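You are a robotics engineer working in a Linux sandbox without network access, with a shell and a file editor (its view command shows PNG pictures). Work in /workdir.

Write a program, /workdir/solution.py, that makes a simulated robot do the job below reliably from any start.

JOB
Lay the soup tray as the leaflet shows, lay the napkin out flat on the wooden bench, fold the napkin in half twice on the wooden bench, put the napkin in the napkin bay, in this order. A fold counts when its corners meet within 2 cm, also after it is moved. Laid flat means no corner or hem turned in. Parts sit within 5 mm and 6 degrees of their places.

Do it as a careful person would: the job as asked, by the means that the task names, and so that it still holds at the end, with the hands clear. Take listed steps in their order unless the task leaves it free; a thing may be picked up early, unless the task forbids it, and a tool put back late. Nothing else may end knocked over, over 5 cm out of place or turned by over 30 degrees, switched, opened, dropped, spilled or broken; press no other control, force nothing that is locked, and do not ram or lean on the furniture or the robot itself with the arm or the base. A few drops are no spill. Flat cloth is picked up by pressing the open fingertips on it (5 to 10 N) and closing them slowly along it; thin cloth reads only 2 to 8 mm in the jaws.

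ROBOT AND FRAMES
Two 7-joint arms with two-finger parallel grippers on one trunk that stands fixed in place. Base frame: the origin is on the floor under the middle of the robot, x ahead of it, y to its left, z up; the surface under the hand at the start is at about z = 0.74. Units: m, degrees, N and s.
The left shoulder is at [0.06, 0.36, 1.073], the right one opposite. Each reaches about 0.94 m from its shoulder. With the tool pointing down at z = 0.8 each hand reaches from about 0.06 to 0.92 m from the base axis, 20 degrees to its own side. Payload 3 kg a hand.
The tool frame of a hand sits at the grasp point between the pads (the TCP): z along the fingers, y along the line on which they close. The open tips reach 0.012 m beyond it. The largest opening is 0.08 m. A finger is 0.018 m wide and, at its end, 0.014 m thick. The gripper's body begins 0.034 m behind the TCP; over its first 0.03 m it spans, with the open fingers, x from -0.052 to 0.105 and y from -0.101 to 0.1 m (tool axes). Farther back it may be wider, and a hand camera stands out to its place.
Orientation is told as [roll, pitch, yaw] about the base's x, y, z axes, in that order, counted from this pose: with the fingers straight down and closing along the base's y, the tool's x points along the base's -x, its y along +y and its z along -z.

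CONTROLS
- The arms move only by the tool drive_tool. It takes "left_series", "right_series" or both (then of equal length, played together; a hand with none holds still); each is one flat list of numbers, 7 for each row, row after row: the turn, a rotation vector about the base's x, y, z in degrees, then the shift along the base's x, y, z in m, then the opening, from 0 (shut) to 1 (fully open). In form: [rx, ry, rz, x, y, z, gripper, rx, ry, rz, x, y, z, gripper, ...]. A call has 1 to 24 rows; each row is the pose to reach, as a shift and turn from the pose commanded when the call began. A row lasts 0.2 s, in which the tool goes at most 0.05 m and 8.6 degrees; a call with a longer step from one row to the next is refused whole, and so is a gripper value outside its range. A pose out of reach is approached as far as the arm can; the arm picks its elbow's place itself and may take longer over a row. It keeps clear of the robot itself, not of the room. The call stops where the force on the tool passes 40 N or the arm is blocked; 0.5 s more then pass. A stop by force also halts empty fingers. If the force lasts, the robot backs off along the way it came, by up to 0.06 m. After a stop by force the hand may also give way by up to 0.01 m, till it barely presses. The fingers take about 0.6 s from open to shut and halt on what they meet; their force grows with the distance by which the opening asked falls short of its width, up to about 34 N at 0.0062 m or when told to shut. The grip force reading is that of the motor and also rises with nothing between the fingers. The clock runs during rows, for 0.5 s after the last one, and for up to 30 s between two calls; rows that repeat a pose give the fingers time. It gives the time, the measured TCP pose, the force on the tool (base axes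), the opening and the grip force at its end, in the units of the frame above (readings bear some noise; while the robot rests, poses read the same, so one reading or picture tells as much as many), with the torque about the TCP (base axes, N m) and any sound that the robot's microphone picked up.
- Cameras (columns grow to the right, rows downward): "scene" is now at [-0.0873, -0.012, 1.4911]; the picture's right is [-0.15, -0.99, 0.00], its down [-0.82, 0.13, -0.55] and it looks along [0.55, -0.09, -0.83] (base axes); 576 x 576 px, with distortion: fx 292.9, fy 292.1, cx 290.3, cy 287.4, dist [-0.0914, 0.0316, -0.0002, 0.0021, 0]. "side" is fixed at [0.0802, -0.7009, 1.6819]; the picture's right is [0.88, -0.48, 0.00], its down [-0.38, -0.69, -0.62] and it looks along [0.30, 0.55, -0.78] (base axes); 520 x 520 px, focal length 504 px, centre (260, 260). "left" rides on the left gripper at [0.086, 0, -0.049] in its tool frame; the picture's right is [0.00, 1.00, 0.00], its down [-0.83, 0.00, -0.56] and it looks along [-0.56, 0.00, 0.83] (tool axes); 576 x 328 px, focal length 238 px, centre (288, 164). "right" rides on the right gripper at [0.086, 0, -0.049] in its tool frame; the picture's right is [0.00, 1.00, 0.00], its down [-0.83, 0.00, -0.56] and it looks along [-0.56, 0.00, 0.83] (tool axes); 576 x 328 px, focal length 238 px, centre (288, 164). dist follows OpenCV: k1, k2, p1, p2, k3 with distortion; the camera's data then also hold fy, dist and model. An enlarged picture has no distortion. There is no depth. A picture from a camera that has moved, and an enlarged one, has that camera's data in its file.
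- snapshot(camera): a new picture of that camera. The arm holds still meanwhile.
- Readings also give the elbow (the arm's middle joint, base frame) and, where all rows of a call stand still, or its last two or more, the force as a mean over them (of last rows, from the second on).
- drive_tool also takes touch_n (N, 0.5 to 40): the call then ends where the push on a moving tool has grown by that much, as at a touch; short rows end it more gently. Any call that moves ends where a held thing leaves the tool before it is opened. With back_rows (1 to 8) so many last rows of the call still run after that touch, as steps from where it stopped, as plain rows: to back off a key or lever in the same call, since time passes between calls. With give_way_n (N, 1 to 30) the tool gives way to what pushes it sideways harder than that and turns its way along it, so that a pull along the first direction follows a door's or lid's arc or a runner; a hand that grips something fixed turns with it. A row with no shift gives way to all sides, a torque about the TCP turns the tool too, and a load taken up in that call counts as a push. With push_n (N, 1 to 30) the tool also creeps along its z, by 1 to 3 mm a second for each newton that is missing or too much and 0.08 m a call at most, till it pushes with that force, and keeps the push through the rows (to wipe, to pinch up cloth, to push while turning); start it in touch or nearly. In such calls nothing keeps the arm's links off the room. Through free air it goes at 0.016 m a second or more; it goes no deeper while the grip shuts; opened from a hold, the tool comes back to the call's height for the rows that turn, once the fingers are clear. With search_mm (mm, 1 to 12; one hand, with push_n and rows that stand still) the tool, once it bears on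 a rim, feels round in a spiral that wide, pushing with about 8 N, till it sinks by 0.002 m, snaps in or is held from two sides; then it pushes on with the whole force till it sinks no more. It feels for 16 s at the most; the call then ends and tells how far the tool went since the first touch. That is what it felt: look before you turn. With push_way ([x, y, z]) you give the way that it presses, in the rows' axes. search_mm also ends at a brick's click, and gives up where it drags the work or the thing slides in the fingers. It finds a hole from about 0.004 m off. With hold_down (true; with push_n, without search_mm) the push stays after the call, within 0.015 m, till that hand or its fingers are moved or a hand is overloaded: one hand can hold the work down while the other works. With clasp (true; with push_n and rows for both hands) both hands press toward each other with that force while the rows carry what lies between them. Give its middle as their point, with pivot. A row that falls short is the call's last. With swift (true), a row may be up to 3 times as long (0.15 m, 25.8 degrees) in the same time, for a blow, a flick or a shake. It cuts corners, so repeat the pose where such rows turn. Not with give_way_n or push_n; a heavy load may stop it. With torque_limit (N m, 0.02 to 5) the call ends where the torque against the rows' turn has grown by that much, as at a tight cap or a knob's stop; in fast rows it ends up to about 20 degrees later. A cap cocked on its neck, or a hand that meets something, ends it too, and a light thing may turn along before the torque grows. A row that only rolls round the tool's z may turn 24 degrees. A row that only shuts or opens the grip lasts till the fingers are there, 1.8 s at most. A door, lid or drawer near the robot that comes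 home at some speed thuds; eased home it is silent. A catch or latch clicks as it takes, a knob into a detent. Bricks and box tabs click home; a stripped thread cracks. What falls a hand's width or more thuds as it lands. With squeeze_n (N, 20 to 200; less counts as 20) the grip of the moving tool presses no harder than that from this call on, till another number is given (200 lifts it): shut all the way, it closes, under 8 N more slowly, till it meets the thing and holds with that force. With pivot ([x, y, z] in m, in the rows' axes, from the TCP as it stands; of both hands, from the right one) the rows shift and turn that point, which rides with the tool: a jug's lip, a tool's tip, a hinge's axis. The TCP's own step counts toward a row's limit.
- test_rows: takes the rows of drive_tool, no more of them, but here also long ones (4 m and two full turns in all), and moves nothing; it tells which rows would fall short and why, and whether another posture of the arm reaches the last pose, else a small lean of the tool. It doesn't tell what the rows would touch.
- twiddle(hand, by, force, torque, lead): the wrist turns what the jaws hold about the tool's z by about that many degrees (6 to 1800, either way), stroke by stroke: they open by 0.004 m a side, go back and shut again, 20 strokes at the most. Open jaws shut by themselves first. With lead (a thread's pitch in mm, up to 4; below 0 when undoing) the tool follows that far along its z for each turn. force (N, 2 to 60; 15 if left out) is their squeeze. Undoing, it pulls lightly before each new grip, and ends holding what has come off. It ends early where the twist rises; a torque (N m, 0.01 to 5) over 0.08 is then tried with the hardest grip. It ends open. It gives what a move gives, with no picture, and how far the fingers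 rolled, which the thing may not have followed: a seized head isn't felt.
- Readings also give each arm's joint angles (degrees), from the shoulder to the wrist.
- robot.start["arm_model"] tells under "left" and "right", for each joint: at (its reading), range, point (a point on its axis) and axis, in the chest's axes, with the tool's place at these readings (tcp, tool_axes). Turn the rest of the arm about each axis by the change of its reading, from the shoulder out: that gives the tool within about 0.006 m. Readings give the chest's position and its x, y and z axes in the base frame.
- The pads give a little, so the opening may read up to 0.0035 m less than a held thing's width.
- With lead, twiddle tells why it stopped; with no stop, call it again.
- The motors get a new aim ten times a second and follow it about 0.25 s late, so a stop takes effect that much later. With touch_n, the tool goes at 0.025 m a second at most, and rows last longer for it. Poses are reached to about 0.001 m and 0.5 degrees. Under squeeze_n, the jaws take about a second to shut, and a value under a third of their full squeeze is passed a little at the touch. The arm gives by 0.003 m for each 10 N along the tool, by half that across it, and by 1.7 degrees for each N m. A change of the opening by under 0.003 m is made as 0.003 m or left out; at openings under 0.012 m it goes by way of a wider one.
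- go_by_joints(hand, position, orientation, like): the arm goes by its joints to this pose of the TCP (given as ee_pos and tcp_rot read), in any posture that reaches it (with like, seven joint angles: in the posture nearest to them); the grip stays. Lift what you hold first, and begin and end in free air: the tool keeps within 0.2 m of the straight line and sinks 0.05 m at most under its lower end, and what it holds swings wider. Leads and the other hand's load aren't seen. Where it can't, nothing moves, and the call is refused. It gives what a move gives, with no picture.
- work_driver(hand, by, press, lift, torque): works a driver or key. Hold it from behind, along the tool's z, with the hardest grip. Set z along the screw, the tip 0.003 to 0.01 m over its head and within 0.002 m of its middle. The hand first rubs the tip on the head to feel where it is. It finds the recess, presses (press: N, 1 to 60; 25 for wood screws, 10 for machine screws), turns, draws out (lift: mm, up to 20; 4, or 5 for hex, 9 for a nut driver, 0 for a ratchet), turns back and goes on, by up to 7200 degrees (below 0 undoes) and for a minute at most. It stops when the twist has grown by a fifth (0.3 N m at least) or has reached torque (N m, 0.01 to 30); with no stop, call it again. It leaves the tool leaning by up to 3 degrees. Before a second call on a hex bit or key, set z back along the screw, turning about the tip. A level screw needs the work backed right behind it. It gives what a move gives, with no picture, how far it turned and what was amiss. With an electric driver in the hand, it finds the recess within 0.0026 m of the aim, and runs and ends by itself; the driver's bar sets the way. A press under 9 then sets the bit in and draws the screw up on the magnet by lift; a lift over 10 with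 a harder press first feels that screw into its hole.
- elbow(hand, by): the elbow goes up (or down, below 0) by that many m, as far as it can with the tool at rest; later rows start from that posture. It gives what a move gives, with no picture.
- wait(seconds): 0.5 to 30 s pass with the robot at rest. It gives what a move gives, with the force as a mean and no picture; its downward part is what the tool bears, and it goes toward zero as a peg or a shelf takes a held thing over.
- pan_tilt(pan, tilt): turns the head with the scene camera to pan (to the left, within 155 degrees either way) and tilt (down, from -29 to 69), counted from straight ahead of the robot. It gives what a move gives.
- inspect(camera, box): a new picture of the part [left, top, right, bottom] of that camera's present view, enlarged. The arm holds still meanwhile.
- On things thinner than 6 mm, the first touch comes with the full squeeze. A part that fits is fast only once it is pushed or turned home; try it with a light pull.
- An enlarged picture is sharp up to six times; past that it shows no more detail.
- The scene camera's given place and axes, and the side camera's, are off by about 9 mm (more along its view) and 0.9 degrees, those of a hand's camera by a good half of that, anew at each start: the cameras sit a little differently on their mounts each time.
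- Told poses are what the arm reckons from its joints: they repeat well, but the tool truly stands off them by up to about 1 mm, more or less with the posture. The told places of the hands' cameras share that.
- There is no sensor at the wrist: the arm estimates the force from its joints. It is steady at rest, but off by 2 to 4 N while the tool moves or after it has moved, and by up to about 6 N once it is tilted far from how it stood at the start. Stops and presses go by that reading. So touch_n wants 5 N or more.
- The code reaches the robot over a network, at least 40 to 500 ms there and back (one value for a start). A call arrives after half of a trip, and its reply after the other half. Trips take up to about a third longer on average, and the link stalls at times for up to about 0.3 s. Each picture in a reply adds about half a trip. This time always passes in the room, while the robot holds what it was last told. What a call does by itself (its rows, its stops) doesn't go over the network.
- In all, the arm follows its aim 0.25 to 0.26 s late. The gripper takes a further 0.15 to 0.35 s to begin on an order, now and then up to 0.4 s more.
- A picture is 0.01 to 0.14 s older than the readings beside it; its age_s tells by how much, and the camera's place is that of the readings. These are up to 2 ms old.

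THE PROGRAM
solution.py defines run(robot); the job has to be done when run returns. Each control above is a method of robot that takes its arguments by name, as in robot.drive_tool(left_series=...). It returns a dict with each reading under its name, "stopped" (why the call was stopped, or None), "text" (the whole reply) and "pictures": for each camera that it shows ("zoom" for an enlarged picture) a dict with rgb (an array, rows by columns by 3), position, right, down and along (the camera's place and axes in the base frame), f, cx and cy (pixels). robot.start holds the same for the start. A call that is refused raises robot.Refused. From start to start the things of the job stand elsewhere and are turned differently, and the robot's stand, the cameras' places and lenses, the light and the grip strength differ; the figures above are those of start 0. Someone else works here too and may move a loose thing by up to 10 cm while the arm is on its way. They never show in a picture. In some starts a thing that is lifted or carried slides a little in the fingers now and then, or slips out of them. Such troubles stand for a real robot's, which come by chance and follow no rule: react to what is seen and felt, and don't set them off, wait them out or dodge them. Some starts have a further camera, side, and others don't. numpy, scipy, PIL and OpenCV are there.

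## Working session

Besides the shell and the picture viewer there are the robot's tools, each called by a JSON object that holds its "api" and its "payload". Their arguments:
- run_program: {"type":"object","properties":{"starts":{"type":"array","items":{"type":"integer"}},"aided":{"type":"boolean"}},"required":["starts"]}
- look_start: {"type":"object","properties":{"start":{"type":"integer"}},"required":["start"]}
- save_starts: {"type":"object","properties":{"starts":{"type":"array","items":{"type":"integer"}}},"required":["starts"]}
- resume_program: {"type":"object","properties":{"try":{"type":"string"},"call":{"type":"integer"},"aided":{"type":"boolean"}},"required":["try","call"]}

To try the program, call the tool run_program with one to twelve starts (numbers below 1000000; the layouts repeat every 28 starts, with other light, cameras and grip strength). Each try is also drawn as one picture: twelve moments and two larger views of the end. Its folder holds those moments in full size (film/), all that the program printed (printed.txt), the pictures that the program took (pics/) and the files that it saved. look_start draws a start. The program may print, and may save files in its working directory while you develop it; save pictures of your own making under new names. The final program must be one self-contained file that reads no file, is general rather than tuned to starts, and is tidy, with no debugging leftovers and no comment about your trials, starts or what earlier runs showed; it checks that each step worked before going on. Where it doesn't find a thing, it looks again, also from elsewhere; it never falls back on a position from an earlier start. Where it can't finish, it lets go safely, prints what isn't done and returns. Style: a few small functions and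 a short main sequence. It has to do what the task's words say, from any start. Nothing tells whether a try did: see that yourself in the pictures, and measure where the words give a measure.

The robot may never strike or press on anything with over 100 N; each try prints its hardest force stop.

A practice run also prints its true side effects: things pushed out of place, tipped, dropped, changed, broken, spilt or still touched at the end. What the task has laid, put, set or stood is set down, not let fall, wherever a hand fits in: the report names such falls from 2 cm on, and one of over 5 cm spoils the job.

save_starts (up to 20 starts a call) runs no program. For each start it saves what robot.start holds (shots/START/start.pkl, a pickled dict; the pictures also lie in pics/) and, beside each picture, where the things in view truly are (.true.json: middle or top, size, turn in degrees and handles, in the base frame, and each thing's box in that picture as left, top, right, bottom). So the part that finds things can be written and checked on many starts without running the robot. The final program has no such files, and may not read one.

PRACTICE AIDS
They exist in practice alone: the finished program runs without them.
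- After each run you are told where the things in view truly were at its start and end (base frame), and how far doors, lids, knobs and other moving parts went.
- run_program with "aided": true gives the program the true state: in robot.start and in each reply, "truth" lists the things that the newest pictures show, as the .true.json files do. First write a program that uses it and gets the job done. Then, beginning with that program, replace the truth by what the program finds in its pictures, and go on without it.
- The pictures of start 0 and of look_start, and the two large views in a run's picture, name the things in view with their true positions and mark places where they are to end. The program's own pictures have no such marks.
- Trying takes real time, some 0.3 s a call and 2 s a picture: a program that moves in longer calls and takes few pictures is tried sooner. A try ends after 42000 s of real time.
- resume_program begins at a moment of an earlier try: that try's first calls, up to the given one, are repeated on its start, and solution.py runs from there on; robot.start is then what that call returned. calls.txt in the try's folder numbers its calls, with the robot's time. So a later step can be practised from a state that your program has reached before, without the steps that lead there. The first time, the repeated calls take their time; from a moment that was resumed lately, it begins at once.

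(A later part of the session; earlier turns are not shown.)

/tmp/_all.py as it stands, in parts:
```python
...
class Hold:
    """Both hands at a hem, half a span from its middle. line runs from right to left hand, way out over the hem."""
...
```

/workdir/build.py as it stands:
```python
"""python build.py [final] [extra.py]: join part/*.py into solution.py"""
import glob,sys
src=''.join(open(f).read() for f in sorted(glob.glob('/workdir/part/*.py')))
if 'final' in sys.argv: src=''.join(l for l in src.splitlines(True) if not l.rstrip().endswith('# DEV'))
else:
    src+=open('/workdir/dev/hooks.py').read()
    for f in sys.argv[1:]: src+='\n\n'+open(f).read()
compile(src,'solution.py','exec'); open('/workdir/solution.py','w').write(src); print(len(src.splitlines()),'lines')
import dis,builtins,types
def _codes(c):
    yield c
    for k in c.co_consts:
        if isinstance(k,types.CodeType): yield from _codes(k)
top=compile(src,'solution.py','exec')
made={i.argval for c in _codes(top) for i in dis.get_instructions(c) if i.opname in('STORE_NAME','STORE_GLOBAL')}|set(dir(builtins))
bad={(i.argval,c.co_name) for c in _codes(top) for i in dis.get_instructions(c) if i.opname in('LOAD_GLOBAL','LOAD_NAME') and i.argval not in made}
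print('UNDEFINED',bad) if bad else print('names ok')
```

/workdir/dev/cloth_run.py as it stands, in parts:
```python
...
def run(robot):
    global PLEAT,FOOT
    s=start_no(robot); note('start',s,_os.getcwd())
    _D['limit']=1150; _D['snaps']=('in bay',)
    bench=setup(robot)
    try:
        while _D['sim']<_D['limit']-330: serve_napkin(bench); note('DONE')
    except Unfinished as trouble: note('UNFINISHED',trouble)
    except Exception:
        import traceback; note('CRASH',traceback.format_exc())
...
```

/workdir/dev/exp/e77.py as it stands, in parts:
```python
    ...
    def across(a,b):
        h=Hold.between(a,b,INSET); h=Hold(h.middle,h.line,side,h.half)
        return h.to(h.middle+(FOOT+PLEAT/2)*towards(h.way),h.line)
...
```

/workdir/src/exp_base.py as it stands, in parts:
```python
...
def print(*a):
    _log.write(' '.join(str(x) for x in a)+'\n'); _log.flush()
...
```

```bash
cd /workdir; sed -i "s/_D\['limit'\]=1150/_D['limit']=1250/" dev/cloth_run.py; NOREQ=1 timeout 500 python dev/mock.py 060_start3 dev/cloth_run.py 2>&1 | tail -3 | cut -c1-200; python build.py dev/cloth_run.py
```

```text
ValueError: zero-size array to reduction operation maximum which has no identity

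ok 37 calls 6 s; views left 18
2271 lines
names ok
```

```bash
cd /workdir; NOREQ=1 timeout 500 python dev/mock.py 060_start3 dev/cloth_run.py 2>&1 | tail -22 | cut -c1-160; python build.py dev/cloth_run.py
```

```text
    sheet, last = spread(bench, squares, near)
                  ~~~~~~^^^^^^^^^^^^^^^^^^^^^^
  File "/tmp/_all.py", line 1872, in spread
    ears, sheet = dog_ears(bench, sheet, 0.0055 + lenience / 100), look_at_napkin(bench, sheet.middle)
                  ~~~~~~~~^^^^^^^^^^^^^^^^^^^^^^^^^^^^^^^^^^^^^^^
  File "/tmp/_all.py", line 1694, in dog_ears
    return [xy for xy in corners if not mend_corner(bench, xy, unit(xy - corners.mean(0)), limit)]
                                        ~~~~~~~~~~~^^^^^^^^^^^^^^^^^^^^^^^^^^^^^^^^^^^^^^^^^^^^^^
  File "/tmp/_all.py", line 1681, in mend_corner
    tip, gap = look_at_corner(bench, xy, out)
               ~~~~~~~~~~~~~~^^^^^^^^^^^^^^^^
  File "/tmp/_all.py", line 1645, in look_at_corner
    tip, gap = sheet.enlarged(bench.arms, target[:2], 0.07).bluntness(xy, out)
               ~~~~~~~~~~~~~~~~~~~~~~~~~~~~~~~~~~~~~~~~~~~~~~~~~~~~~~^^^^^^^^^
  File "/tmp/_all.py", line 1227, in bluntness
    axes, reach = towards(heading(out) + np.array([-45, 45])).T, (points @ out).max()
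                                                                 ~~~~~~~~~~~~~~~~~~^^
    return umr_maximum(a, axis, None, out, keepdims, initial, where)
ValueError: zero-size array to reduction operation maximum which has no identity

ok 37 calls 6 s; views left 18
2271 lines
names ok
```

{"api": "run_program", "payload": {"starts": [25,39,46,50,41,32,33,44,40,35,48,43], "aided": true}}

```text
start 25: the program ran to its end; ended at 1252 s after 654 calls; force stops 0; side effects: none; picture: runs/101_start25/film.png
truly, at the start (base frame, m): soup tray middle [0.504, -0.088, 0.751], turned 95.0 degrees; straw bowl stand middle [0.378, -0.387, 0.762], turned -87.0 degrees; clay soup bowl middle [0.353, -0.53, 0.781], turned 116.0 degrees; soup bowl lid middle [0.492, -0.51, 0.771], turned -92.0 degrees; sauce dish middle [0.637, -0.489, 0.767], turned 69.0 degrees; sauce dish middle [0.622, -0.566, 0.767], turned -92.0 degrees; sauce dish middle [0.545, -0.583, 0.767], turned -92.0 degrees; cork coaster middle [0.486, -0.406, 0.757], turned -92.0 degrees; red clay tumbler middle [0.593, -0.38, 0.786], turned -164.0 degrees; salt shaker middle [0.716, -0.45, 0.769], turned -102.0 degrees; napkin middle [0.826, 0.347, 0.756], its own corners [[0.795, 0.313, 0.741], [0.743, 0.365, 0.751], [0.843, 0.463, 0.741], [0.904, 0.255, 0.741]], 35% lying open; wooden bench top [0.68, -0.15, 0.74], turned -90.0 degrees; napkin bay top [0.556, -0.146, 0.746], turned 95.0 degrees; table ware board middle [0.49, -0.492, 0.745], turned -92.0 degrees; tray leaflet middle [0.835, -0.103, 0.873], turned -82.0 degrees
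truly, at the end (base frame, m): soup tray middle [0.504, -0.088, 0.751], turned 95.0 degrees; straw bowl stand middle [0.378, -0.387, 0.762], turned -87.0 degrees; clay soup bowl middle [0.353, -0.53, 0.781], turned 116.0 degrees; soup bowl lid middle [0.492, -0.51, 0.771], turned -92.0 degrees; sauce dish middle [0.637, -0.489, 0.767], turned 69.0 degrees; sauce dish middle [0.622, -0.566, 0.767], turned -92.0 degrees; sauce dish middle [0.545, -0.583, 0.767], turned -92.0 degrees; cork coaster middle [0.486, -0.406, 0.757], turned -92.0 degrees; red clay tumbler middle [0.593, -0.38, 0.786], turned -164.0 degrees; salt shaker middle [0.716, -0.45, 0.769], turned -102.0 degrees; napkin middle [0.494, 0.353, 0.743], its own corners [[0.332, 0.228, 0.741], [0.376, 0.518, 0.748], [0.641, 0.473, 0.741], [0.577, 0.231, 0.741]], 87% lying open; wooden bench top [0.68, -0.15, 0.74], turned -90.0 degrees; napkin bay top [0.556, -0.146, 0.746], turned 95.0 degrees; table ware board middle [0.49, -0.492, 0.745], turned -92.0 degrees

start 39: the program ran to its end; ended at 1277 s after 596 calls; force stops 0; side effects: none; picture: runs/101_start39/film.png
truly, at the start (base frame, m): soup tray middle [0.439, 0.071, 0.751], turned -75.0 degrees; straw bowl stand middle [0.305, -0.295, 0.762], turned -86.0 degrees; clay soup bowl middle [0.296, -0.448, 0.781], turned -156.0 degrees; soup bowl lid middle [0.425, -0.371, 0.771], turned -86.0 degrees; sauce dish middle [0.566, -0.275, 0.767], turned 21.0 degrees; sauce dish middle [0.56, -0.415, 0.767], turned -86.0 degrees; sauce dish middle [0.553, -0.487, 0.757], turned 91.0 degrees; cork coaster middle [0.409, -0.268, 0.757], turned -86.0 degrees; red clay tumbler middle [0.489, -0.255, 0.786], turned 1.0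 degrees; salt shaker middle [0.648, -0.347, 0.769], turned -42.0 degrees; napkin middle [0.774, 0.465, 0.754], its own corners [[0.736, 0.44, 0.741], [0.692, 0.497, 0.753], [0.79, 0.607, 0.741], [0.866, 0.376, 0.741]], 37% lying open; wooden bench top [0.63, 0.0, 0.74], turned -90.0 degrees; napkin bay top [0.377, 0.119, 0.746], turned -75.0 degrees; tray leaflet middle [0.778, 0.003, 0.873], turned -88.0 degrees; table ware board middle [0.421, -0.354, 0.745], turned -86.0 degrees
truly, at the end (base frame, m): soup tray middle [0.439, 0.071, 0.751], turned -75.0 degrees; straw bowl stand middle [0.305, -0.295, 0.762], turned -86.0 degrees; clay soup bowl middle [0.296, -0.448, 0.781], turned -156.0 degrees; soup bowl lid middle [0.425, -0.371, 0.771], turned -86.0 degrees; sauce dish middle [0.566, -0.275, 0.767], turned 21.0 degrees; sauce dish middle [0.56, -0.415, 0.767], turned -86.0 degrees; sauce dish middle [0.553, -0.487, 0.757], turned 91.0 degrees; cork coaster middle [0.409, -0.268, 0.757], turned -86.0 degrees; red clay tumbler middle [0.489, -0.255, 0.786], turned 1.0 degrees; salt shaker middle [0.648, -0.347, 0.769], turned -42.0 degrees; napkin middle [0.441, 0.508, 0.753], its own corners [[0.365, 0.38, 0.741], [0.422, 0.539, 0.766], [0.539, 0.488, 0.76], [0.392, 0.441, 0.754]], 34% lying open; wooden bench top [0.63, 0.0, 0.74], turned -90.0 degrees; napkin bay top [0.377, 0.119, 0.746], turned -75.0 degrees; table ware board middle [0.421, -0.354, 0.745], turned -86.0 degrees

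start 46: the program ran to its end; ended at 495 s after 263 calls; force stops 1, the hardest at 40 N; side effects: napkin on the floor; picture: runs/101_start46/film.png
truly, at the start (base frame, m): soup tray middle [0.432, -0.034, 0.751], turned -179.0 degrees; straw bowl stand middle [0.328, -0.379, 0.762], turned -90.0 degrees; clay soup bowl middle [0.289, -0.595, 0.776], turned -143.0 degrees; soup bowl lid middle [0.443, -0.463, 0.771], turned -90.0 degrees; sauce dish middle [0.629, -0.43, 0.757], turned -17.0 degrees; sauce dish middle [0.554, -0.464, 0.767], turned -179.0 degrees; sauce dish middle [0.462, -0.587, 0.757], turned -13.0 degrees; cork coaster middle [0.43, -0.34, 0.757], turned 94.0 degrees; red clay tumbler middle [0.509, -0.339, 0.786], turned -2.0 degrees; salt shaker middle [0.635, -0.353, 0.769], turned -138.0 degrees; napkin middle [0.806, 0.356, 0.754], its own corners [[0.768, 0.331, 0.74], [0.716, 0.378, 0.761], [0.8, 0.514, 0.741], [0.915, 0.277, 0.741]], 40% lying open; wooden bench top [0.63, -0.1, 0.74], turned -90.0 degrees; napkin bay top [0.492, 0.015, 0.746], turned -179.0 degrees; tray leaflet middle [0.76, -0.019, 0.873], turned -96.0 degrees; table ware board middle [0.44, -0.445, 0.745], turned -90.0 degrees
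truly, at the end (base frame, m): soup tray middle [0.432, -0.034, 0.751], turned -179.0 degrees; straw bowl stand middle [0.328, -0.379, 0.762], turned -90.0 degrees; clay soup bowl middle [0.289, -0.595, 0.776], turned -143.0 degrees; soup bowl lid middle [0.443, -0.463, 0.771], turned -90.0 degrees; sauce dish middle [0.629, -0.43, 0.757], turned -17.0 degrees; sauce dish middle [0.554, -0.464, 0.767], turned -179.0 degrees; sauce dish middle [0.462, -0.587, 0.757], turned -13.0 degrees; cork coaster middle [0.43, -0.34, 0.757], turned 94.0 degrees; red clay tumbler middle [0.509, -0.339, 0.786], turned -2.0 degrees; salt shaker middle [0.635, -0.353, 0.769], turned -138.0 degrees; napkin middle [0.585, 0.616, 0.015], its own corners [[0.658, 0.626, 0.001], [0.67, 0.583, 0.001], [0.665, 0.592, 0.001], [0.654, 0.628, 0.017]], 17% lying open; wooden bench top [0.63, -0.1, 0.74], turned -90.0 degrees; napkin bay top [0.492, 0.015, 0.746], turned -179.0 degrees; table ware board middle [0.44, -0.445, 0.745], turned -90.0 degrees; tray leaflet middle [0.76, -0.019, 0.873], turned -96.0 degrees; yellow t-shirt middle [0.769, -0.635, 0.775], its own corners (two of the hem, then the upper outer ends) [[0.689, -0.63, 0.742], [0.764, -0.612, 0.741], [0.786, -0.733, 0.741], [0.709, -0.562, 0.743]], the middle of its top edge [0.861, -0.687, 0.742], 17% lying open

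start 50: the program ran to its end; ended at 1272 s after 668 calls; force stops 0; side effects: none; picture: runs/101_start50/film.png
truly, at the start (base frame, m): soup tray middle [0.479, -0.099, 0.751], turned 107.0 degrees; straw bowl stand middle [0.378, -0.379, 0.762], turned -90.0 degrees; clay soup bowl middle [0.382, -0.507, 0.781], turned -90.0 degrees; soup bowl lid middle [0.493, -0.463, 0.771], turned -90.0 degrees; sauce dish middle [0.625, -0.425, 0.767], turned -90.0 degrees; sauce dish middle [0.615, -0.555, 0.767], turned 92.0 degrees; sauce dish middle [0.548, -0.535, 0.767], turned -90.0 degrees; cork coaster middle [0.484, -0.359, 0.757], turned -90.0 degrees; red clay tumbler middle [0.721, -0.405, 0.776], turned 157.0 degrees; salt shaker middle [0.679, -0.492, 0.769], turned 6.0 degrees; napkin middle [0.812, 0.377, 0.757], its own corners [[0.798, 0.33, 0.74], [0.737, 0.368, 0.742], [0.76, 0.524, 0.741], [0.913, 0.341, 0.741]], 33% lying open; wooden bench top [0.68, -0.1, 0.74], turned -90.0 degrees; napkin bay top [0.541, -0.145, 0.746], turned 107.0 degrees; tray leaflet middle [0.807, -0.134, 0.873], turned -96.0 degrees; table ware board middle [0.49, -0.445, 0.745], turned -90.0 degrees
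truly, at the end (base frame, m): soup tray middle [0.479, -0.099, 0.751], turned 107.0 degrees; straw bowl stand middle [0.378, -0.379, 0.762], turned -90.0 degrees; clay soup bowl middle [0.382, -0.507, 0.781], turned -90.0 degrees; soup bowl lid middle [0.493, -0.463, 0.771], turned -90.0 degrees; sauce dish middle [0.625, -0.425, 0.767], turned -90.0 degrees; sauce dish middle [0.615, -0.555, 0.767], turned 92.0 degrees; sauce dish middle [0.548, -0.535, 0.767], turned -90.0 degrees; cork coaster middle [0.484, -0.359, 0.757], turned -90.0 degrees; red clay tumbler middle [0.721, -0.405, 0.776], turned 157.0 degrees; salt shaker middle [0.679, -0.492, 0.769], turned 6.0 degrees; napkin middle [0.573, 0.337, 0.742], its own corners [[0.394, 0.244, 0.741], [0.483, 0.515, 0.741], [0.764, 0.433, 0.741], [0.66, 0.148, 0.741]], 97% lying open; wooden bench top [0.68, -0.1, 0.74], turned -90.0 degrees; napkin bay top [0.541, -0.145, 0.746], turned 107.0 degrees; table ware board middle [0.49, -0.445, 0.745], turned -90.0 degrees

start 41: the program ran to its end; ended at 1275 s after 617 calls; force stops 0; side effects: none; picture: runs/101_start41/film.png
truly, at the start (base frame, m): soup tray middle [0.462, -0.021, 0.751], turned 87.0 degrees; straw bowl stand middle [0.328, -0.379, 0.762], turned -90.0 degrees; clay soup bowl middle [0.283, -0.579, 0.778], turned 178.0 degrees; soup bowl lid middle [0.443, -0.463, 0.771], turned -90.0 degrees; sauce dish middle [0.681, -0.464, 0.757], turned 21.0 degrees; sauce dish middle [0.541, -0.559, 0.767], turned 68.0 degrees; sauce dish middle [0.413, -0.584, 0.762], turned -105.0 degrees; cork coaster middle [0.434, -0.359, 0.757], turned -90.0 degrees; red clay tumbler middle [0.518, -0.359, 0.786], turned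 -90.0 degrees; salt shaker middle [0.65, -0.393, 0.757], turned 80.0 degrees; napkin middle [0.815, 0.35, 0.755], its own corners [[0.795, 0.305, 0.741], [0.73, 0.351, 0.741], [0.773, 0.383, 0.772], [0.936, 0.319, 0.742]], 33% lying open; wooden bench top [0.63, -0.1, 0.74], turned -90.0 degrees; napkin bay top [0.505, -0.085, 0.746], turned 87.0 degrees; tray leaflet middle [0.773, -0.178, 0.873], turned -94.0 degrees; table ware board middle [0.44, -0.445, 0.745], turned -90.0 degrees
truly, at the end (base frame, m): soup tray middle [0.462, -0.021, 0.751], turned 87.0 degrees; straw bowl stand middle [0.328, -0.379, 0.762], turned -90.0 degrees; clay soup bowl middle [0.283, -0.579, 0.778], turned 178.0 degrees; soup bowl lid middle [0.443, -0.463, 0.771], turned -90.0 degrees; sauce dish middle [0.681, -0.464, 0.757], turned 21.0 degrees; sauce dish middle [0.541, -0.559, 0.767], turned 68.0 degrees; sauce dish middle [0.413, -0.584, 0.762], turned -105.0 degrees; cork coaster middle [0.434, -0.359, 0.757], turned -90.0 degrees; red clay tumbler middle [0.518, -0.359, 0.786], turned -90.0 degrees; salt shaker middle [0.65, -0.393, 0.757], turned 80.0 degrees; napkin middle [0.48, 0.348, 0.743], its own corners [[0.613, 0.465, 0.741], [0.616, 0.212, 0.744], [0.328, 0.199, 0.744], [0.35, 0.491, 0.752]], 92% lying open; wooden bench top [0.63, -0.1, 0.74], turned -90.0 degrees; napkin bay top [0.505, -0.085, 0.746], turned 87.0 degrees; table ware board middle [0.44, -0.445, 0.745], turned -90.0 degrees; tray leaflet middle [0.773, -0.178, 0.873], turned -94.0 degrees

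start 32: the program ran to its end; ended at 1434 s after 716 calls; force stops 0; side effects: none; picture: runs/101_start32/film.png
truly, at the start (base frame, m): soup tray middle [0.407, -0.07, 0.751], turned -90.0 degrees; straw bowl stand middle [0.328, -0.379, 0.762], turned -90.0 degrees; clay soup bowl middle [0.306, -0.55, 0.781], turned -68.0 degrees; soup bowl lid middle [0.443, -0.463, 0.771], turned -90.0 degrees; sauce dish middle [0.556, -0.407, 0.767], turned 140.0 degrees; sauce dish middle [0.575, -0.515, 0.767], turned -90.0 degrees; sauce dish middle [0.447, -0.589, 0.757], turned -46.0 degrees; cork coaster middle [0.434, -0.359, 0.757], turned -90.0 degrees; red clay tumbler middle [0.669, -0.376, 0.776], turned 114.0 degrees; salt shaker middle [0.671, -0.511, 0.769], turned -133.0 degrees; napkin middle [0.813, 0.384, 0.757], its own corners [[0.787, 0.36, 0.741], [0.762, 0.389, 0.758], [0.758, 0.452, 0.742], [0.905, 0.324, 0.741]], 28% lying open; wooden bench top [0.63, -0.1, 0.74], turned -90.0 degrees; napkin bay top [0.361, -0.008, 0.746], turned -90.0 degrees; tray leaflet middle [0.732, -0.098, 0.873], turned -91.0 degrees; table ware board middle [0.44, -0.445, 0.745], turned -90.0 degrees; yellow t-shirt middle [0.769, -0.635, 0.775], its own corners (two of the hem, then the upper outer ends) [[0.689, -0.63, 0.742], [0.764, -0.612, 0.741], [0.786, -0.733, 0.741], [0.709, -0.562, 0.743]], the middle of its top edge [0.861, -0.687, 0.742], 17% lying open
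truly, at the end (base frame, m): soup tray middle [0.407, -0.07, 0.751], turned -90.0 degrees; straw bowl stand middle [0.328, -0.379, 0.762], turned -90.0 degrees; clay soup bowl middle [0.306, -0.55, 0.781], turned -68.0 degrees; soup bowl lid middle [0.443, -0.463, 0.771], turned -90.0 degrees; sauce dish middle [0.556, -0.407, 0.767], turned 140.0 degrees; sauce dish middle [0.575, -0.515, 0.767], turned -90.0 degrees; sauce dish middle [0.447, -0.589, 0.757], turned -46.0 degrees; cork coaster middle [0.434, -0.359, 0.757], turned -90.0 degrees; red clay tumbler middle [0.669, -0.376, 0.776], turned 114.0 degrees; salt shaker middle [0.671, -0.511, 0.769], turned -133.0 degrees; napkin middle [0.364, -0.002, 0.754], its own corners [[0.419, 0.073, 0.749], [0.408, 0.082, 0.747], [0.416, 0.078, 0.748], [0.394, 0.046, 0.748]], 24% lying open; wooden bench top [0.63, -0.1, 0.74], turned -90.0 degrees; napkin bay top [0.361, -0.008, 0.746], turned -90.0 degrees; table ware board middle [0.44, -0.445, 0.745], turned -90.0 degrees; yellow t-shirt middle [0.769, -0.635, 0.775], its own corners (two of the hem, then the upper outer ends) [[0.689, -0.63, 0.742], [0.764, -0.612, 0.741], [0.786, -0.733, 0.741], [0.709, -0.562, 0.743]], the middle of its top edge [0.861, -0.687, 0.742], 17% lying open

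start 33: the program ran to its end; ended at 1296 s after 607 calls; force stops 0; side effects: none; picture: runs/101_start33/film.png
truly, at the start (base frame, m): soup tray middle [0.422, -0.096, 0.751], turned -95.0 degrees; straw bowl stand middle [0.294, -0.4, 0.762], turned 126.0 degrees; clay soup bowl middle [0.288, -0.564, 0.781], turned -72.0 degrees; soup bowl lid middle [0.443, -0.463, 0.771], turned -90.0 degrees; sauce dish middle [0.658, -0.497, 0.757], turned -161.0 degrees; sauce dish middle [0.572, -0.581, 0.762], turned 173.0 degrees; sauce dish middle [0.392, -0.589, 0.763], turned 172.0 degrees; cork coaster middle [0.459, -0.348, 0.757], turned 71.0 degrees; red clay tumbler middle [0.584, -0.498, 0.786], turned -1.0 degrees; salt shaker middle [0.671, -0.373, 0.769], turned 136.0 degrees; napkin middle [0.798, 0.344, 0.754], its own corners [[0.763, 0.317, 0.741], [0.714, 0.378, 0.742], [0.771, 0.426, 0.744], [0.888, 0.259, 0.741]], 34% lying open; wooden bench top [0.63, -0.1, 0.74], turned -90.0 degrees; napkin bay top [0.381, -0.03, 0.746], turned -95.0 degrees; tray leaflet middle [0.706, -0.007, 0.873], turned -91.0 degrees; table ware board middle [0.44, -0.445, 0.745], turned -90.0 degrees
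truly, at the end (base frame, m): soup tray middle [0.422, -0.096, 0.751], turned -95.0 degrees; straw bowl stand middle [0.294, -0.4, 0.762], turned 126.0 degrees; clay soup bowl middle [0.288, -0.564, 0.781], turned -72.0 degrees; soup bowl lid middle [0.443, -0.463, 0.771], turned -90.0 degrees; sauce dish middle [0.658, -0.497, 0.757], turned -161.0 degrees; sauce dish middle [0.572, -0.581, 0.762], turned 173.0 degrees; sauce dish middle [0.392, -0.589, 0.763], turned 172.0 degrees; cork coaster middle [0.459, -0.348, 0.757], turned 71.0 degrees; red clay tumbler middle [0.584, -0.498, 0.786], turned -1.0 degrees; salt shaker middle [0.671, -0.373, 0.769], turned 136.0 degrees; napkin middle [0.502, 0.338, 0.741], its own corners [[0.716, 0.36, 0.742], [0.481, 0.545, 0.743], [0.289, 0.319, 0.747], [0.522, 0.127, 0.747]], 100% lying open; wooden bench top [0.63, -0.1, 0.74], turned -90.0 degrees; napkin bay top [0.381, -0.03, 0.746], turned -95.0 degrees; table ware board middle [0.44, -0.445, 0.745], turned -90.0 degrees; tray leaflet middle [0.706, -0.006, 0.873], turned -91.0 degrees

start 44: the program ran to its end; ended at 1273 s after 637 calls; force stops 3, the hardest at 58 N; side effects: none; picture: runs/101_start44/film.png
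truly, at the start (base frame, m): soup tray middle [0.485, -0.08, 0.751], turned -89.0 degrees; straw bowl stand middle [0.359, -0.337, 0.762], turned 108.0 degrees; clay soup bowl middle [0.343, -0.487, 0.781], turned -89.0 degrees; soup bowl lid middle [0.493, -0.413, 0.771], turned -90.0 degrees; sauce dish middle [0.625, -0.375, 0.767], turned -90.0 degrees; sauce dish middle [0.625, -0.465, 0.767], turned -90.0 degrees; sauce dish middle [0.548, -0.485, 0.767], turned -90.0 degrees; cork coaster middle [0.512, -0.302, 0.757], turned 81.0 degrees; red clay tumbler middle [0.587, -0.295, 0.786], turned -88.0 degrees; salt shaker middle [0.721, -0.371, 0.769], turned 175.0 degrees; napkin middle [0.835, 0.449, 0.758], its own corners [[0.805, 0.414, 0.741], [0.781, 0.473, 0.786], [0.78, 0.499, 0.749], [0.905, 0.384, 0.741]], 26% lying open; wooden bench top [0.68, -0.05, 0.74], turned -90.0 degrees; napkin bay top [0.437, -0.019, 0.746], turned -89.0 degrees; tray leaflet middle [0.808, -0.026, 0.873], turned -83.0 degrees; table ware board middle [0.49, -0.395, 0.745], turned -90.0 degrees
truly, at the end (base frame, m): soup tray middle [0.485, -0.08, 0.751], turned -89.0 degrees; straw bowl stand middle [0.359, -0.337, 0.762], turned 108.0 degrees; clay soup bowl middle [0.343, -0.487, 0.781], turned -89.0 degrees; soup bowl lid middle [0.493, -0.413, 0.771], turned -90.0 degrees; sauce dish middle [0.625, -0.375, 0.767], turned -90.0 degrees; sauce dish middle [0.625, -0.465, 0.767], turned -90.0 degrees; sauce dish middle [0.548, -0.485, 0.767], turned -90.0 degrees; cork coaster middle [0.512, -0.302, 0.757], turned 81.0 degrees; red clay tumbler middle [0.587, -0.295, 0.786], turned -88.0 degrees; salt shaker middle [0.721, -0.371, 0.769], turned 175.0 degrees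; napkin middle [0.533, 0.335, 0.746], its own corners [[0.393, 0.491, 0.748], [0.662, 0.369, 0.75], [0.469, 0.186, 0.741], [0.642, 0.375, 0.741]], 47% lying open; wooden bench top [0.68, -0.05, 0.74], turned -90.0 degrees; napkin bay top [0.437, -0.019, 0.746], turned -89.0 degrees; table ware board middle [0.49, -0.395, 0.745], turned -90.0 degrees

start 40: the program ran to its end; ended at 1261 s after 611 calls; force stops 0; side effects: none; picture: runs/101_start40/film.png
truly, at the start (base frame, m): soup tray middle [0.433, -0.073, 0.751], turned 5.0 degrees; straw bowl stand middle [0.305, -0.374, 0.762], turned 52.0 degrees; clay soup bowl middle [0.305, -0.55, 0.781], turned 17.0 degrees; soup bowl lid middle [0.443, -0.463, 0.771], turned -90.0 degrees; sauce dish middle [0.602, -0.441, 0.767], turned 36.0 degrees; sauce dish middle [0.547, -0.539, 0.767], turned 5.0 degrees; sauce dish middle [0.464, -0.588, 0.757], turned 120.0 degrees; cork coaster middle [0.425, -0.344, 0.757], turned 43.0 degrees; red clay tumbler middle [0.518, -0.359, 0.786], turned -90.0 degrees; salt shaker middle [0.647, -0.364, 0.756], turned 85.0 degrees; napkin middle [0.851, 0.368, 0.756], its own corners [[0.838, 0.332, 0.741], [0.773, 0.366, 0.748], [0.772, 0.422, 0.743], [0.939, 0.353, 0.741]], 27% lying open; wooden bench top [0.63, -0.1, 0.74], turned -90.0 degrees; napkin bay top [0.375, -0.125, 0.746], turned 5.0 degrees; tray leaflet middle [0.768, -0.048, 0.873], turned -81.0 degrees; table ware board middle [0.44, -0.445, 0.745], turned -90.0 degrees
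truly, at the end (base frame, m): soup tray middle [0.433, -0.073, 0.751], turned 5.0 degrees; straw bowl stand middle [0.305, -0.374, 0.762], turned 52.0 degrees; clay soup bowl middle [0.305, -0.55, 0.781], turned 17.0 degrees; soup bowl lid middle [0.443, -0.463, 0.771], turned -90.0 degrees; sauce dish middle [0.602, -0.441, 0.767], turned 36.0 degrees; sauce dish middle [0.547, -0.539, 0.767], turned 5.0 degrees; sauce dish middle [0.464, -0.588, 0.757], turned 120.0 degrees; cork coaster middle [0.425, -0.344, 0.757], turned 43.0 degrees; red clay tumbler middle [0.518, -0.359, 0.786], turned -90.0 degrees; salt shaker middle [0.647, -0.364, 0.756], turned 85.0 degrees; napkin middle [0.597, 0.405, 0.746], its own corners [[0.409, 0.372, 0.741], [0.669, 0.247, 0.762], [0.6, 0.53, 0.758], [0.619, 0.547, 0.741]], 59% lying open; wooden bench top [0.63, -0.1, 0.74], turned -90.0 degrees; napkin bay top [0.375, -0.125, 0.746], turned 5.0 degrees; table ware board middle [0.44, -0.445, 0.745], turned -90.0 degrees

start 35: the program ran to its end; ended at 1280 s after 671 calls; force stops 0; side effects: none; picture: runs/101_start35/film.png
truly, at the start (base frame, m): soup tray middle [0.43, -0.229, 0.751], turned 174.0 degrees; straw bowl stand middle [0.281, -0.474, 0.762], turned -120.0 degrees; clay soup bowl middle [0.307, -0.649, 0.781], turned 22.0 degrees; soup bowl lid middle [0.443, -0.563, 0.771], turned -90.0 degrees; sauce dish middle [0.636, -0.483, 0.757], turned 121.0 degrees; sauce dish middle [0.575, -0.615, 0.767], turned -90.0 degrees; sauce dish middle [0.498, -0.635, 0.767], turned -90.0 degrees; cork coaster middle [0.407, -0.458, 0.757], turned 45.0 degrees; red clay tumbler middle [0.518, -0.459, 0.786], turned -90.0 degrees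; salt shaker middle [0.671, -0.554, 0.769], turned 79.0 degrees; napkin middle [0.759, 0.253, 0.754], its own corners [[0.721, 0.243, 0.741], [0.693, 0.318, 0.745], [0.721, 0.322, 0.746], [0.822, 0.145, 0.741]], 29% lying open; wooden bench top [0.63, -0.2, 0.74], turned -90.0 degrees; napkin bay top [0.497, -0.188, 0.746], turned 174.0 degrees; table ware board middle [0.44, -0.545, 0.745], turned -90.0 degrees; tray leaflet middle [0.753, -0.102, 0.873], turned -92.0 degrees
truly, at the end (base frame, m): soup tray middle [0.43, -0.229, 0.751], turned 174.0 degrees; straw bowl stand middle [0.281, -0.474, 0.762], turned -120.0 degrees; clay soup bowl middle [0.307, -0.649, 0.781], turned 22.0 degrees; soup bowl lid middle [0.443, -0.563, 0.771], turned -90.0 degrees; sauce dish middle [0.636, -0.483, 0.757], turned 121.0 degrees; sauce dish middle [0.575, -0.615, 0.767], turned -90.0 degrees; sauce dish middle [0.498, -0.635, 0.767], turned -90.0 degrees; cork coaster middle [0.407, -0.458, 0.757], turned 45.0 degrees; red clay tumbler middle [0.518, -0.459, 0.786], turned -90.0 degrees; salt shaker middle [0.671, -0.554, 0.769], turned 79.0 degrees; napkin middle [0.464, 0.171, 0.744], its own corners [[0.606, 0.253, 0.742], [0.622, 0.045, 0.742], [0.323, 0.024, 0.742], [0.321, 0.229, 0.743]], 74% lying open; wooden bench top [0.63, -0.2, 0.74], turned -90.0 degrees; napkin bay top [0.497, -0.188, 0.746], turned 174.0 degrees; tray leaflet middle [0.753, -0.102, 0.873], turned -92.0 degrees

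start 48: the program ran to its end; ended at 1338 s after 654 calls; force stops 0; side effects: none; picture: runs/101_start48/film.png
truly, at the start (base frame, m): soup tray middle [0.401, -0.097, 0.751], turned -90.0 degrees; straw bowl stand middle [0.328, -0.379, 0.762], turned -90.0 degrees; clay soup bowl middle [0.295, -0.545, 0.781], turned 60.0 degrees; soup bowl lid middle [0.443, -0.463, 0.771], turned -90.0 degrees; sauce dish middle [0.621, -0.424, 0.762], turned 4.0 degrees; sauce dish middle [0.575, -0.515, 0.767], turned -90.0 degrees; sauce dish middle [0.561, -0.589, 0.757], turned -17.0 degrees; cork coaster middle [0.434, -0.359, 0.757], turned -90.0 degrees; red clay tumbler middle [0.517, -0.347, 0.786], turned -97.0 degrees; salt shaker middle [0.633, -0.359, 0.769], turned 24.0 degrees; napkin middle [0.793, 0.403, 0.756], its own corners [[0.775, 0.363, 0.74], [0.707, 0.397, 0.743], [0.737, 0.427, 0.757], [0.905, 0.36, 0.741]], 31% lying open; wooden bench top [0.63, -0.1, 0.74], turned -90.0 degrees; napkin bay top [0.354, -0.035, 0.746], turned -90.0 degrees; tray leaflet middle [0.768, -0.072, 0.873], turned -85.0 degrees; table ware board middle [0.44, -0.445, 0.745], turned -90.0 degrees; yellow t-shirt middle [0.769, -0.635, 0.775], its own corners (two of the hem, then the upper outer ends) [[0.689, -0.63, 0.742], [0.764, -0.612, 0.741], [0.786, -0.733, 0.741], [0.709, -0.562, 0.743]], the middle of its top edge [0.861, -0.687, 0.742], 17% lying open
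truly, at the end (base frame, m): soup tray middle [0.401, -0.097, 0.751], turned -90.0 degrees; straw bowl stand middle [0.328, -0.379, 0.762], turned -90.0 degrees; clay soup bowl middle [0.295, -0.545, 0.781], turned 60.0 degrees; soup bowl lid middle [0.443, -0.463, 0.771], turned -90.0 degrees; sauce dish middle [0.621, -0.424, 0.762], turned 4.0 degrees; sauce dish middle [0.575, -0.515, 0.767], turned -90.0 degrees; sauce dish middle [0.561, -0.589, 0.757], turned -17.0 degrees; cork coaster middle [0.434, -0.359, 0.757], turned -90.0 degrees; red clay tumbler middle [0.517, -0.347, 0.786], turned -97.0 degrees; salt shaker middle [0.633, -0.359, 0.769], turned 24.0 degrees; napkin middle [0.355, -0.031, 0.754], its own corners [[0.407, 0.051, 0.747], [0.412, 0.047, 0.748], [0.406, 0.047, 0.75], [0.405, 0.052, 0.746]], 24% lying open; wooden bench top [0.63, -0.1, 0.74], turned -90.0 degrees; napkin bay top [0.354, -0.035, 0.746], turned -90.0 degrees; table ware board middle [0.44, -0.445, 0.745], turned -90.0 degrees; yellow t-shirt middle [0.769, -0.635, 0.775], its own corners (two of the hem, then the upper outer ends) [[0.689, -0.63, 0.742], [0.764, -0.612, 0.741], [0.786, -0.733, 0.741], [0.709, -0.562, 0.743]], the middle of its top edge [0.861, -0.687, 0.742], 17% lying open

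start 43: the program ran to its end; ended at 985 s after 526 calls; force stops 0; side effects: none; picture: runs/101_start43/film.png
truly, at the start (base frame, m): soup tray middle [0.434, -0.018, 0.751], turned 180.0 degrees; straw bowl stand middle [0.313, -0.355, 0.762], turned 7.0 degrees; clay soup bowl middle [0.335, -0.506, 0.781], turned -90.0 degrees; soup bowl lid middle [0.446, -0.463, 0.771], turned -90.0 degrees; sauce dish middle [0.583, -0.437, 0.767], turned 104.0 degrees; sauce dish middle [0.578, -0.516, 0.767], turned -90.0 degrees; sauce dish middle [0.472, -0.583, 0.762], turned -125.0 degrees; cork coaster middle [0.454, -0.337, 0.757], turned 110.0 degrees; red clay tumbler middle [0.675, -0.489, 0.776], turned 44.0 degrees; salt shaker middle [0.582, -0.275, 0.756], turned 3.0 degrees; napkin middle [0.821, 0.379, 0.758], its own corners [[0.789, 0.348, 0.74], [0.736, 0.403, 0.741], [0.85, 0.467, 0.741], [0.892, 0.294, 0.741]], 27% lying open; wooden bench top [0.63, -0.1, 0.74], turned -90.0 degrees; napkin bay top [0.496, 0.028, 0.746], turned 180.0 degrees; tray leaflet middle [0.777, -0.058, 0.873], turned -81.0 degrees; table ware board middle [0.443, -0.445, 0.745], turned -90.0 degrees
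truly, at the end (base frame, m): soup tray middle [0.434, -0.018, 0.751], turned 180.0 degrees; straw bowl stand middle [0.313, -0.355, 0.762], turned 7.0 degrees; clay soup bowl middle [0.335, -0.506, 0.781], turned -90.0 degrees; soup bowl lid middle [0.446, -0.463, 0.771], turned -90.0 degrees; sauce dish middle [0.583, -0.437, 0.767], turned 104.0 degrees; sauce dish middle [0.578, -0.516, 0.767], turned -90.0 degrees; sauce dish middle [0.472, -0.583, 0.762], turned -125.0 degrees; cork coaster middle [0.454, -0.337, 0.757], turned 110.0 degrees; red clay tumbler middle [0.675, -0.489, 0.776], turned 44.0 degrees; salt shaker middle [0.582, -0.275, 0.756], turned 3.0 degrees; napkin middle [0.503, 0.033, 0.755], its own corners [[0.548, 0.115, 0.747], [0.547, 0.114, 0.748], [0.556, 0.112, 0.753], [0.549, 0.115, 0.752]], 22% lying open; wooden bench top [0.63, -0.1, 0.74], turned -90.0 degrees; napkin bay top [0.496, 0.028, 0.746], turned 180.0 degrees; table ware board middle [0.443, -0.445, 0.745], turned -90.0 degrees; yellow t-shirt middle [0.769, -0.635, 0.775], its own corners (two of the hem, then the upper outer ends) [[0.688, -0.63, 0.742], [0.764, -0.612, 0.741], [0.785, -0.733, 0.741], [0.708, -0.562, 0.743]], the middle of its top edge [0.861, -0.687, 0.742], 17% lying open
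```

```bash
cd /workdir; cat tools/seq.py; python tools/seq.py 101 | sed -E 's/2H\(sc[0-9.]+ //g; s/v[0-9]+:0?//g' | cut -c1-1100
```

```text
import sys,re,glob
for d in sorted(glob.glob('/workdir/runs/%s_start*'%sys.argv[1]),key=lambda d:int(d.split('start')[-1])):
    out=[]
    try: L=open(d+'/log.txt').read().splitlines()
    except: continue
    for l in L:
        if l.startswith(' sheet'):
            m=re.search(r'v(\d+) share ([\d.]+) whole (\d)',l)
            s='v%s:%.2f'%(m[1],float(m[2]))
            if out and out[-1].startswith('v'): out[-1]=s
            else: out.append(s)
        elif l.startswith('choice') and 'None' not in l:
            m=re.search(r'choice ([\d.]+) \(\(\[(\S+) (\S+)\] (\S+) (\S+) (\S+)\) \((.*?)\)',l)
            out.append('2H(sc%.2f L%d s%s w%d c%d'%(float(m[1]),float(m[4]),m[5],2000*float(m[6]),len(m[7].split())))
        elif l.startswith('lay ') and out[-1].startswith('2H'):
            m=re.search(r'lay \(\[(\S+) (\S+)\] (\S+)',l); out[-1]+=' >L%d)'%float(m[3])
        elif l.startswith('by one'): out.append('1H')
        elif l.startswith('TROUBLE'): out.append('!'+{'carried':'carry','napkin':'miss','even':'uneven','down':'down'}.get(l.split()[-1],l[8:40]) if 'cannot get' not in l else '!get')
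        elif l.startswith('STAGE'): out.append('**S%s %s %s'%(l.split()[1],l.split()[2],l.split(' d ')[-1].split(' K')[0].replace(' ','')))
        elif l.startswith(('DONE','CRASH')): out.append(l[:5])
    print(d.split('_')[-1],' '.join(out))
start25 .31 1H .38 L-2 s-1 w156 c1 .46 L67 s-1 w177 c1 .61 L79 s-1 w159 c1 .56 L75 s-1 w159 c1 .50 1H .35 L68 s-1 w215 c1 .48 L-2 s-1 w243 c0 .90 L83 s1 w281 c2 .94 L-7 s-1 w265 c2 !miss .98 L83 s-1 w270 c2 .99 L-7 s-1 w273 c2 .76 L69 s-1 w240 c1 .99 L0 s-1 w228 c1 .91 L5 s-1 w249 c1 .93 L-4 s-1 w205 c1 .89
start32 .28 1H !miss .27 1H .47 L67 s-1 w147 c0 .49 L7 s-1 w180 c1 .49 L75 s-1 w199 c1 .47 L65 s-1 w210 c1 .66 L74 s-1 w155 c0 .68 L9 s-1 w145 c1 .64 L40 s1 w195 c1 !the napkin could not be drawn ou .31 1H .44 L44 s1 w143 c1 .48 1H .38 L62 s-1 w167 c0 .41 L56 s1 w117 c0 .46 L88 s-1 w143 c0 .62 L-15 s-1 w163 c1 .66 L12 s1 w205 c0 .81 L54 s-1 w248 c1 1.00 **S0 t=1273 [299,294,301,302,423,422] .51 **S1 t=1324 [301,6,301,9,306,296] .26 **S2 t=1370 [14,7,47,45,9,47] .25 **S3 t=1427 [14,9,39,37,6,39] DONE
start33 .34 1H !get .34 1H .38 L62 s-1 w136 c0 !the napkin could not be drawn ou .19 1H .27 L23 s-1 w129 c0 .60 L77 s-1 w136 c0 .68 L42 s-1 w151 c0 .68 L41 s-1 w159 c0 .68 L47 s-1 w178 c1 .65 L46 s-1 w179 c1 .67 1H .43 L54 s1 w119 c0 .56 L52 s-1 w196 c2 1.01 L50 s-1 w223 c1 1.01 L50 s-1 w223 c1 .77 L41 s-1 w279 c2 1.02
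start35 .28 1H .34 L41 s-1 w159 c0 .41 L92 s-1 w190 c0 .68 L89 s-1 w229 c1 1.02 **S0 t=317 [302,305,305,305,431,429] .52 **S1 t=366 [2,305,6,303,307,301] .26 **S2 t=414 [2,5,4,9,5,9] .24 **S3 t=474 [5,9,1,5,5,10] DONE .23 1H !miss .24 1H .34 L79 s1 w197 c0 .46 L52 s1 w184 c2 .47 L56 s1 w173 c1 .70 L49 s-1 w188 c2 .72 L0 s-1 w276 c2 1.00 !the napkin's corner is turned un 1.00 L49 s1 w274 c2 .97 L45 s-1 w244 c1 .87 L60 s1 w269 c2 .95 L50 s-1 w231 c1 .73
start39 .36 1H !miss .37 1H .52 L87 s-1 w235 c1 .84 1H .42 1H .38 1H .39 L84 s-1 w241 c0 !miss .38 1H .32 1H .32 1H .24 1H .25 1H .28 1H .28 1H .33 1H .27 1H .31 1H .29 1H .24 1H .25 1H .29 1H .18 1H .37 1H .39 1H .39 1H .35 1H .32 1H .34 1H .28 1H .34 1H .29 1H .43 1H .34 1H .36 1H .33
start40 .28 1H .35 L23 s-1 w118 c1 .39 L91 s-1 w119 c1 .38 L95 s-1 w118 c0 .32 1H .42 L78 s-1 w183 c0 .45 L18 s-1 w181 c0 .77 L18 s-1 w154 c1 .64 L3 s-1 w208 c1 .99 **S0 t=732 [288,304,293,285,411,416] .52 **S1 t=786 [8,305,17,290,302,293] .26 **S2 t=837 [6,13,9,5,9,9] .20 **S3 t=908 [7,15,9,5,11,10] DONE .19 1H .17 1H .32 1H .48 L89 s-1 w221 c1 .51 L94 s-1 w262 c1 .56 L51 s1 w240 c1 .59
start41 .34 1H .51 L36 s1 w237 c1 .94 L74 s-1 w259 c1 .94 L2 s-1 w212 c0 1.00 L0 s-1 w236 c1 .98 L1 s-1 w218 c0 .94 L1 s-1 w234 c1 .92 L2 s-1 w219 c0 .91 L2 s-1 w229 c2 .94 L-2 s-1 w210 c1 !carry .72 1H .35 L91 s1 w177 c1 .57 L59 s-1 w189 c0 .73 L78 s-1 w209 c1 .73 L0 s-1 w187 c1 .84 L81 s-1 w228 c1 .85 L0 s-1 w221 c0 .94
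start43 .27 1H .26 1H .31 1H .43 L39 s1 w222 c1 .94 L66 s-1 w217 c1 .96 L67 s-1 w222 c1 .96 L68 s-1 w267 c1 .94 L77 s-1 w270 c2 .94 L-7 s-1 w221 c1 .93 L73 s-1 w242 c2 .90 L73 s1 w281 c2 1.01 **S0 t=821 [304,301,302,306,431,426] .52 **S1 t=876 [5,302,3,305,307,300] .26 **S2 t=921 [5,10,9,12,12,8] .23 **S3 t=979 [2,10,8,5,10,5] DONE
start44 .26 1H .22 1H !miss .23 1H .32 1H .48 L64 s1 w188 c1 .57 L16 s-1 w251 c1 .92 L49 s1 w280 c2 .96 L58 s-1 w282 c2 .99 L61 s1 w276 c2 1.01 **S0 t=606 [304,282,304,304,433,411] .53 **S1 t=664 [306,6,306,6,310,302] .26 **S2 t=712 [5,4,10,10,7,8] .26 !miss .25 1H .37 L38 s-1 w211 c1 .51 L100 s1 w165 c1 .47 1H .30 L66 s-1 w197 c0 .44 L-8 s-1 w189 c0 .46 L84 s-1 w167 c0 .46 L77 s-1 w140 c0 .46
start46 .38 1H !miss .40 1H .33 1H .47 L107 s1 w133 c1 .82 L46 s-1 w274 c2 1.03 **S0 t=346 [300,302,300,302,429,422] .52 **S1 t=399 [4,303,7,303,305,301] .26 **S2 t=440 [13,27,5,19,20,25] .24 !miss .00
start48 .31 1H .31 L74 s1 w117 c0 .28 1H !miss .28 1H .35 L79 s-1 w124 c0 .33 L62 s1 w167 c1 !miss .35 L50 s1 w129 c1 .53 L53 s1 w168 c1 .61 L56 s-1 w117 c1 .54 L-7 s-1 w219 c0 .78 L7 s-1 w229 c2 .93 L1 s-1 w246 c1 .99 **S0 t=827 [301,290,299,302,429,414] .55 **S1 t=896 [48,302,24,303,327,278] !uneven .54 L93 s-1 w266 c2 .53 L52 s-1 w233 c0 .81 L-5 s-1 w238 c1 1.02 **S0 t=1165 [303,301,298,302,425,426] .52 **S1 t=1222 [301,5,302,3,302,301] .26 **S2 t=1266 [19,22,12,1,11,19] .26 **S3 t=1331 [6,6,6,2,5,9] DONE
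start50 .33 1H .39 L23 s1 w146 c0 .69 L65 s-1 w119 c1 .54 L-5 s-1 w222 c1 .94 L72 s1 w280 c2 .97 !the napkin's corner is turned un .96 L69 s-1 w172 c0 .93 L-4 s-1 w235 c1 .96 L-1 s-1 w263 c2 .75 L70 s-1 w248 c1 .97 L68 s1 w275 c2 1.01 L67 s-1 w225 c1 .76 L40 s-1 w281 c2 .93 L68 s1 w271 c2 .99 !the napkin's corner is turned un 1.00 L69 s-1 w281 c2 .94 L68 s1 w273 c2 1.00
```

```bash
cd /workdir; cat > dev/t56.py <<'E'
"""corner cures and stages, per start"""
import sys,re,glob,numpy as np
for r in sys.argv[1:]:
  for d in sorted(glob.glob('/workdir/runs/%s_start*'%r),key=lambda d:int(d.split('start')[-1])):
    out=[]; t=0
    for l in open(d+'/log.txt').read().splitlines():
        if m:=re.match(r'  go t=(\d+)',l): t=int(m[1])
        if m:=re.match(r'EAR v(\d+) gap (\S+) out(\S+) (K\d) z(\S+) in(\S+) across(\S+) short(\S+)',l):
            if float(m[2])>5.4 or int(m[5])>7 or (out and out[-1] in('U','U+')): out.append('%s:g%.0f,z%s'%(m[4],float(m[2]),m[5]))
        elif l.startswith('unbend'): out.append('U')
        elif l.startswith('  ear shut'): out[-1]+='+'*(min(map(float,re.search(r'\((\S+) (\S+)\)',l).groups()))>.0006)
        elif l.startswith('flat?'): out.append('|')
        elif l.startswith('OVER True'): out.append('OVER')
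        elif l.startswith('TROUBLE') and 'corner' in l and 'should' not in l: out.append('!'+l.split()[-1])
        elif l.startswith('STAGE'):
            K=np.array(eval(re.search(r' K (\[.*\])',l)[1])) if ' K ' in l else None; n=l[6]
            out.append('S0@%d'%t if n=='0' else 'S%s=%.0f'%(n,-1 if K is None else (np.linalg.norm(K[:,None]-K,axis=2).max() if n!='1' else np.sort(np.linalg.norm(K[:,None]-K,axis=2),1)[:,1].max())))
    print(d.split('start')[-1],' '.join(out))
E
python dev/t56.py 101
```

```text
25 K1:g13,z1 U+ K1:g13,z1 U+ K1:g13,z1 | K2:g3,z9 K0:g6,z11 U+ K0:g7,z4 U+ K0:g6,z10 | OVER |
32 K3:g13,z15 U+ K3:g2,z4 K1:g11,z11 U+ K1:g2,z3 | S0@1273 S1=9 S2=47 S3=39
33 K1:g7,z7 U+ K1:g6,z2 U+ K1:g11,z1 | K1:g6,z1 U+ K1:g11,z1 U+ K1:g11,z1 | OVER K1:g10,z10 U+ K1:g4,z3 |
35 | S0@317 S1=6 S2=9 S3=10 K3:g7,z2 U !under | | K3:g24,z1 | OVER
39 
40 K3:g6,z8 U+ K3:g8,z9 U+ K3:g4,z6 | S0@732 S1=17 S2=13 S3=15
41 K2:g1,z13 | |
43 K2:g5,z9 | K0:g6,z5 U+ K0:g6,z9 U+ K0:g7,z8 | | S0@821 S1=5 S2=12 S3=10
44 | | | S0@606 S1=6 S2=10
46 K1:g10,z8 U+ K1:g4,z1 K3:g11,z12 U+ K3:g5,z7 | S0@346 S1=7 S2=27
48 K1:g3,z9 K3:g12,z10 U+ K3:g4,z3 | S0@827 S1=48 K3:g10,z11 U+ K3:g3,z5 | S0@1165 S1=5 S2=22 S3=9
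50 K1:g22,z1 K0:g6,z3 U !under | K1:g26,z6 | OVER K1:g22,z29 | K1:g30,z28 | OVER K1:g12,z1 U !under | K1:g11,z1 U+ K1:g11,z1 U+ K1:g13,z1 |
```

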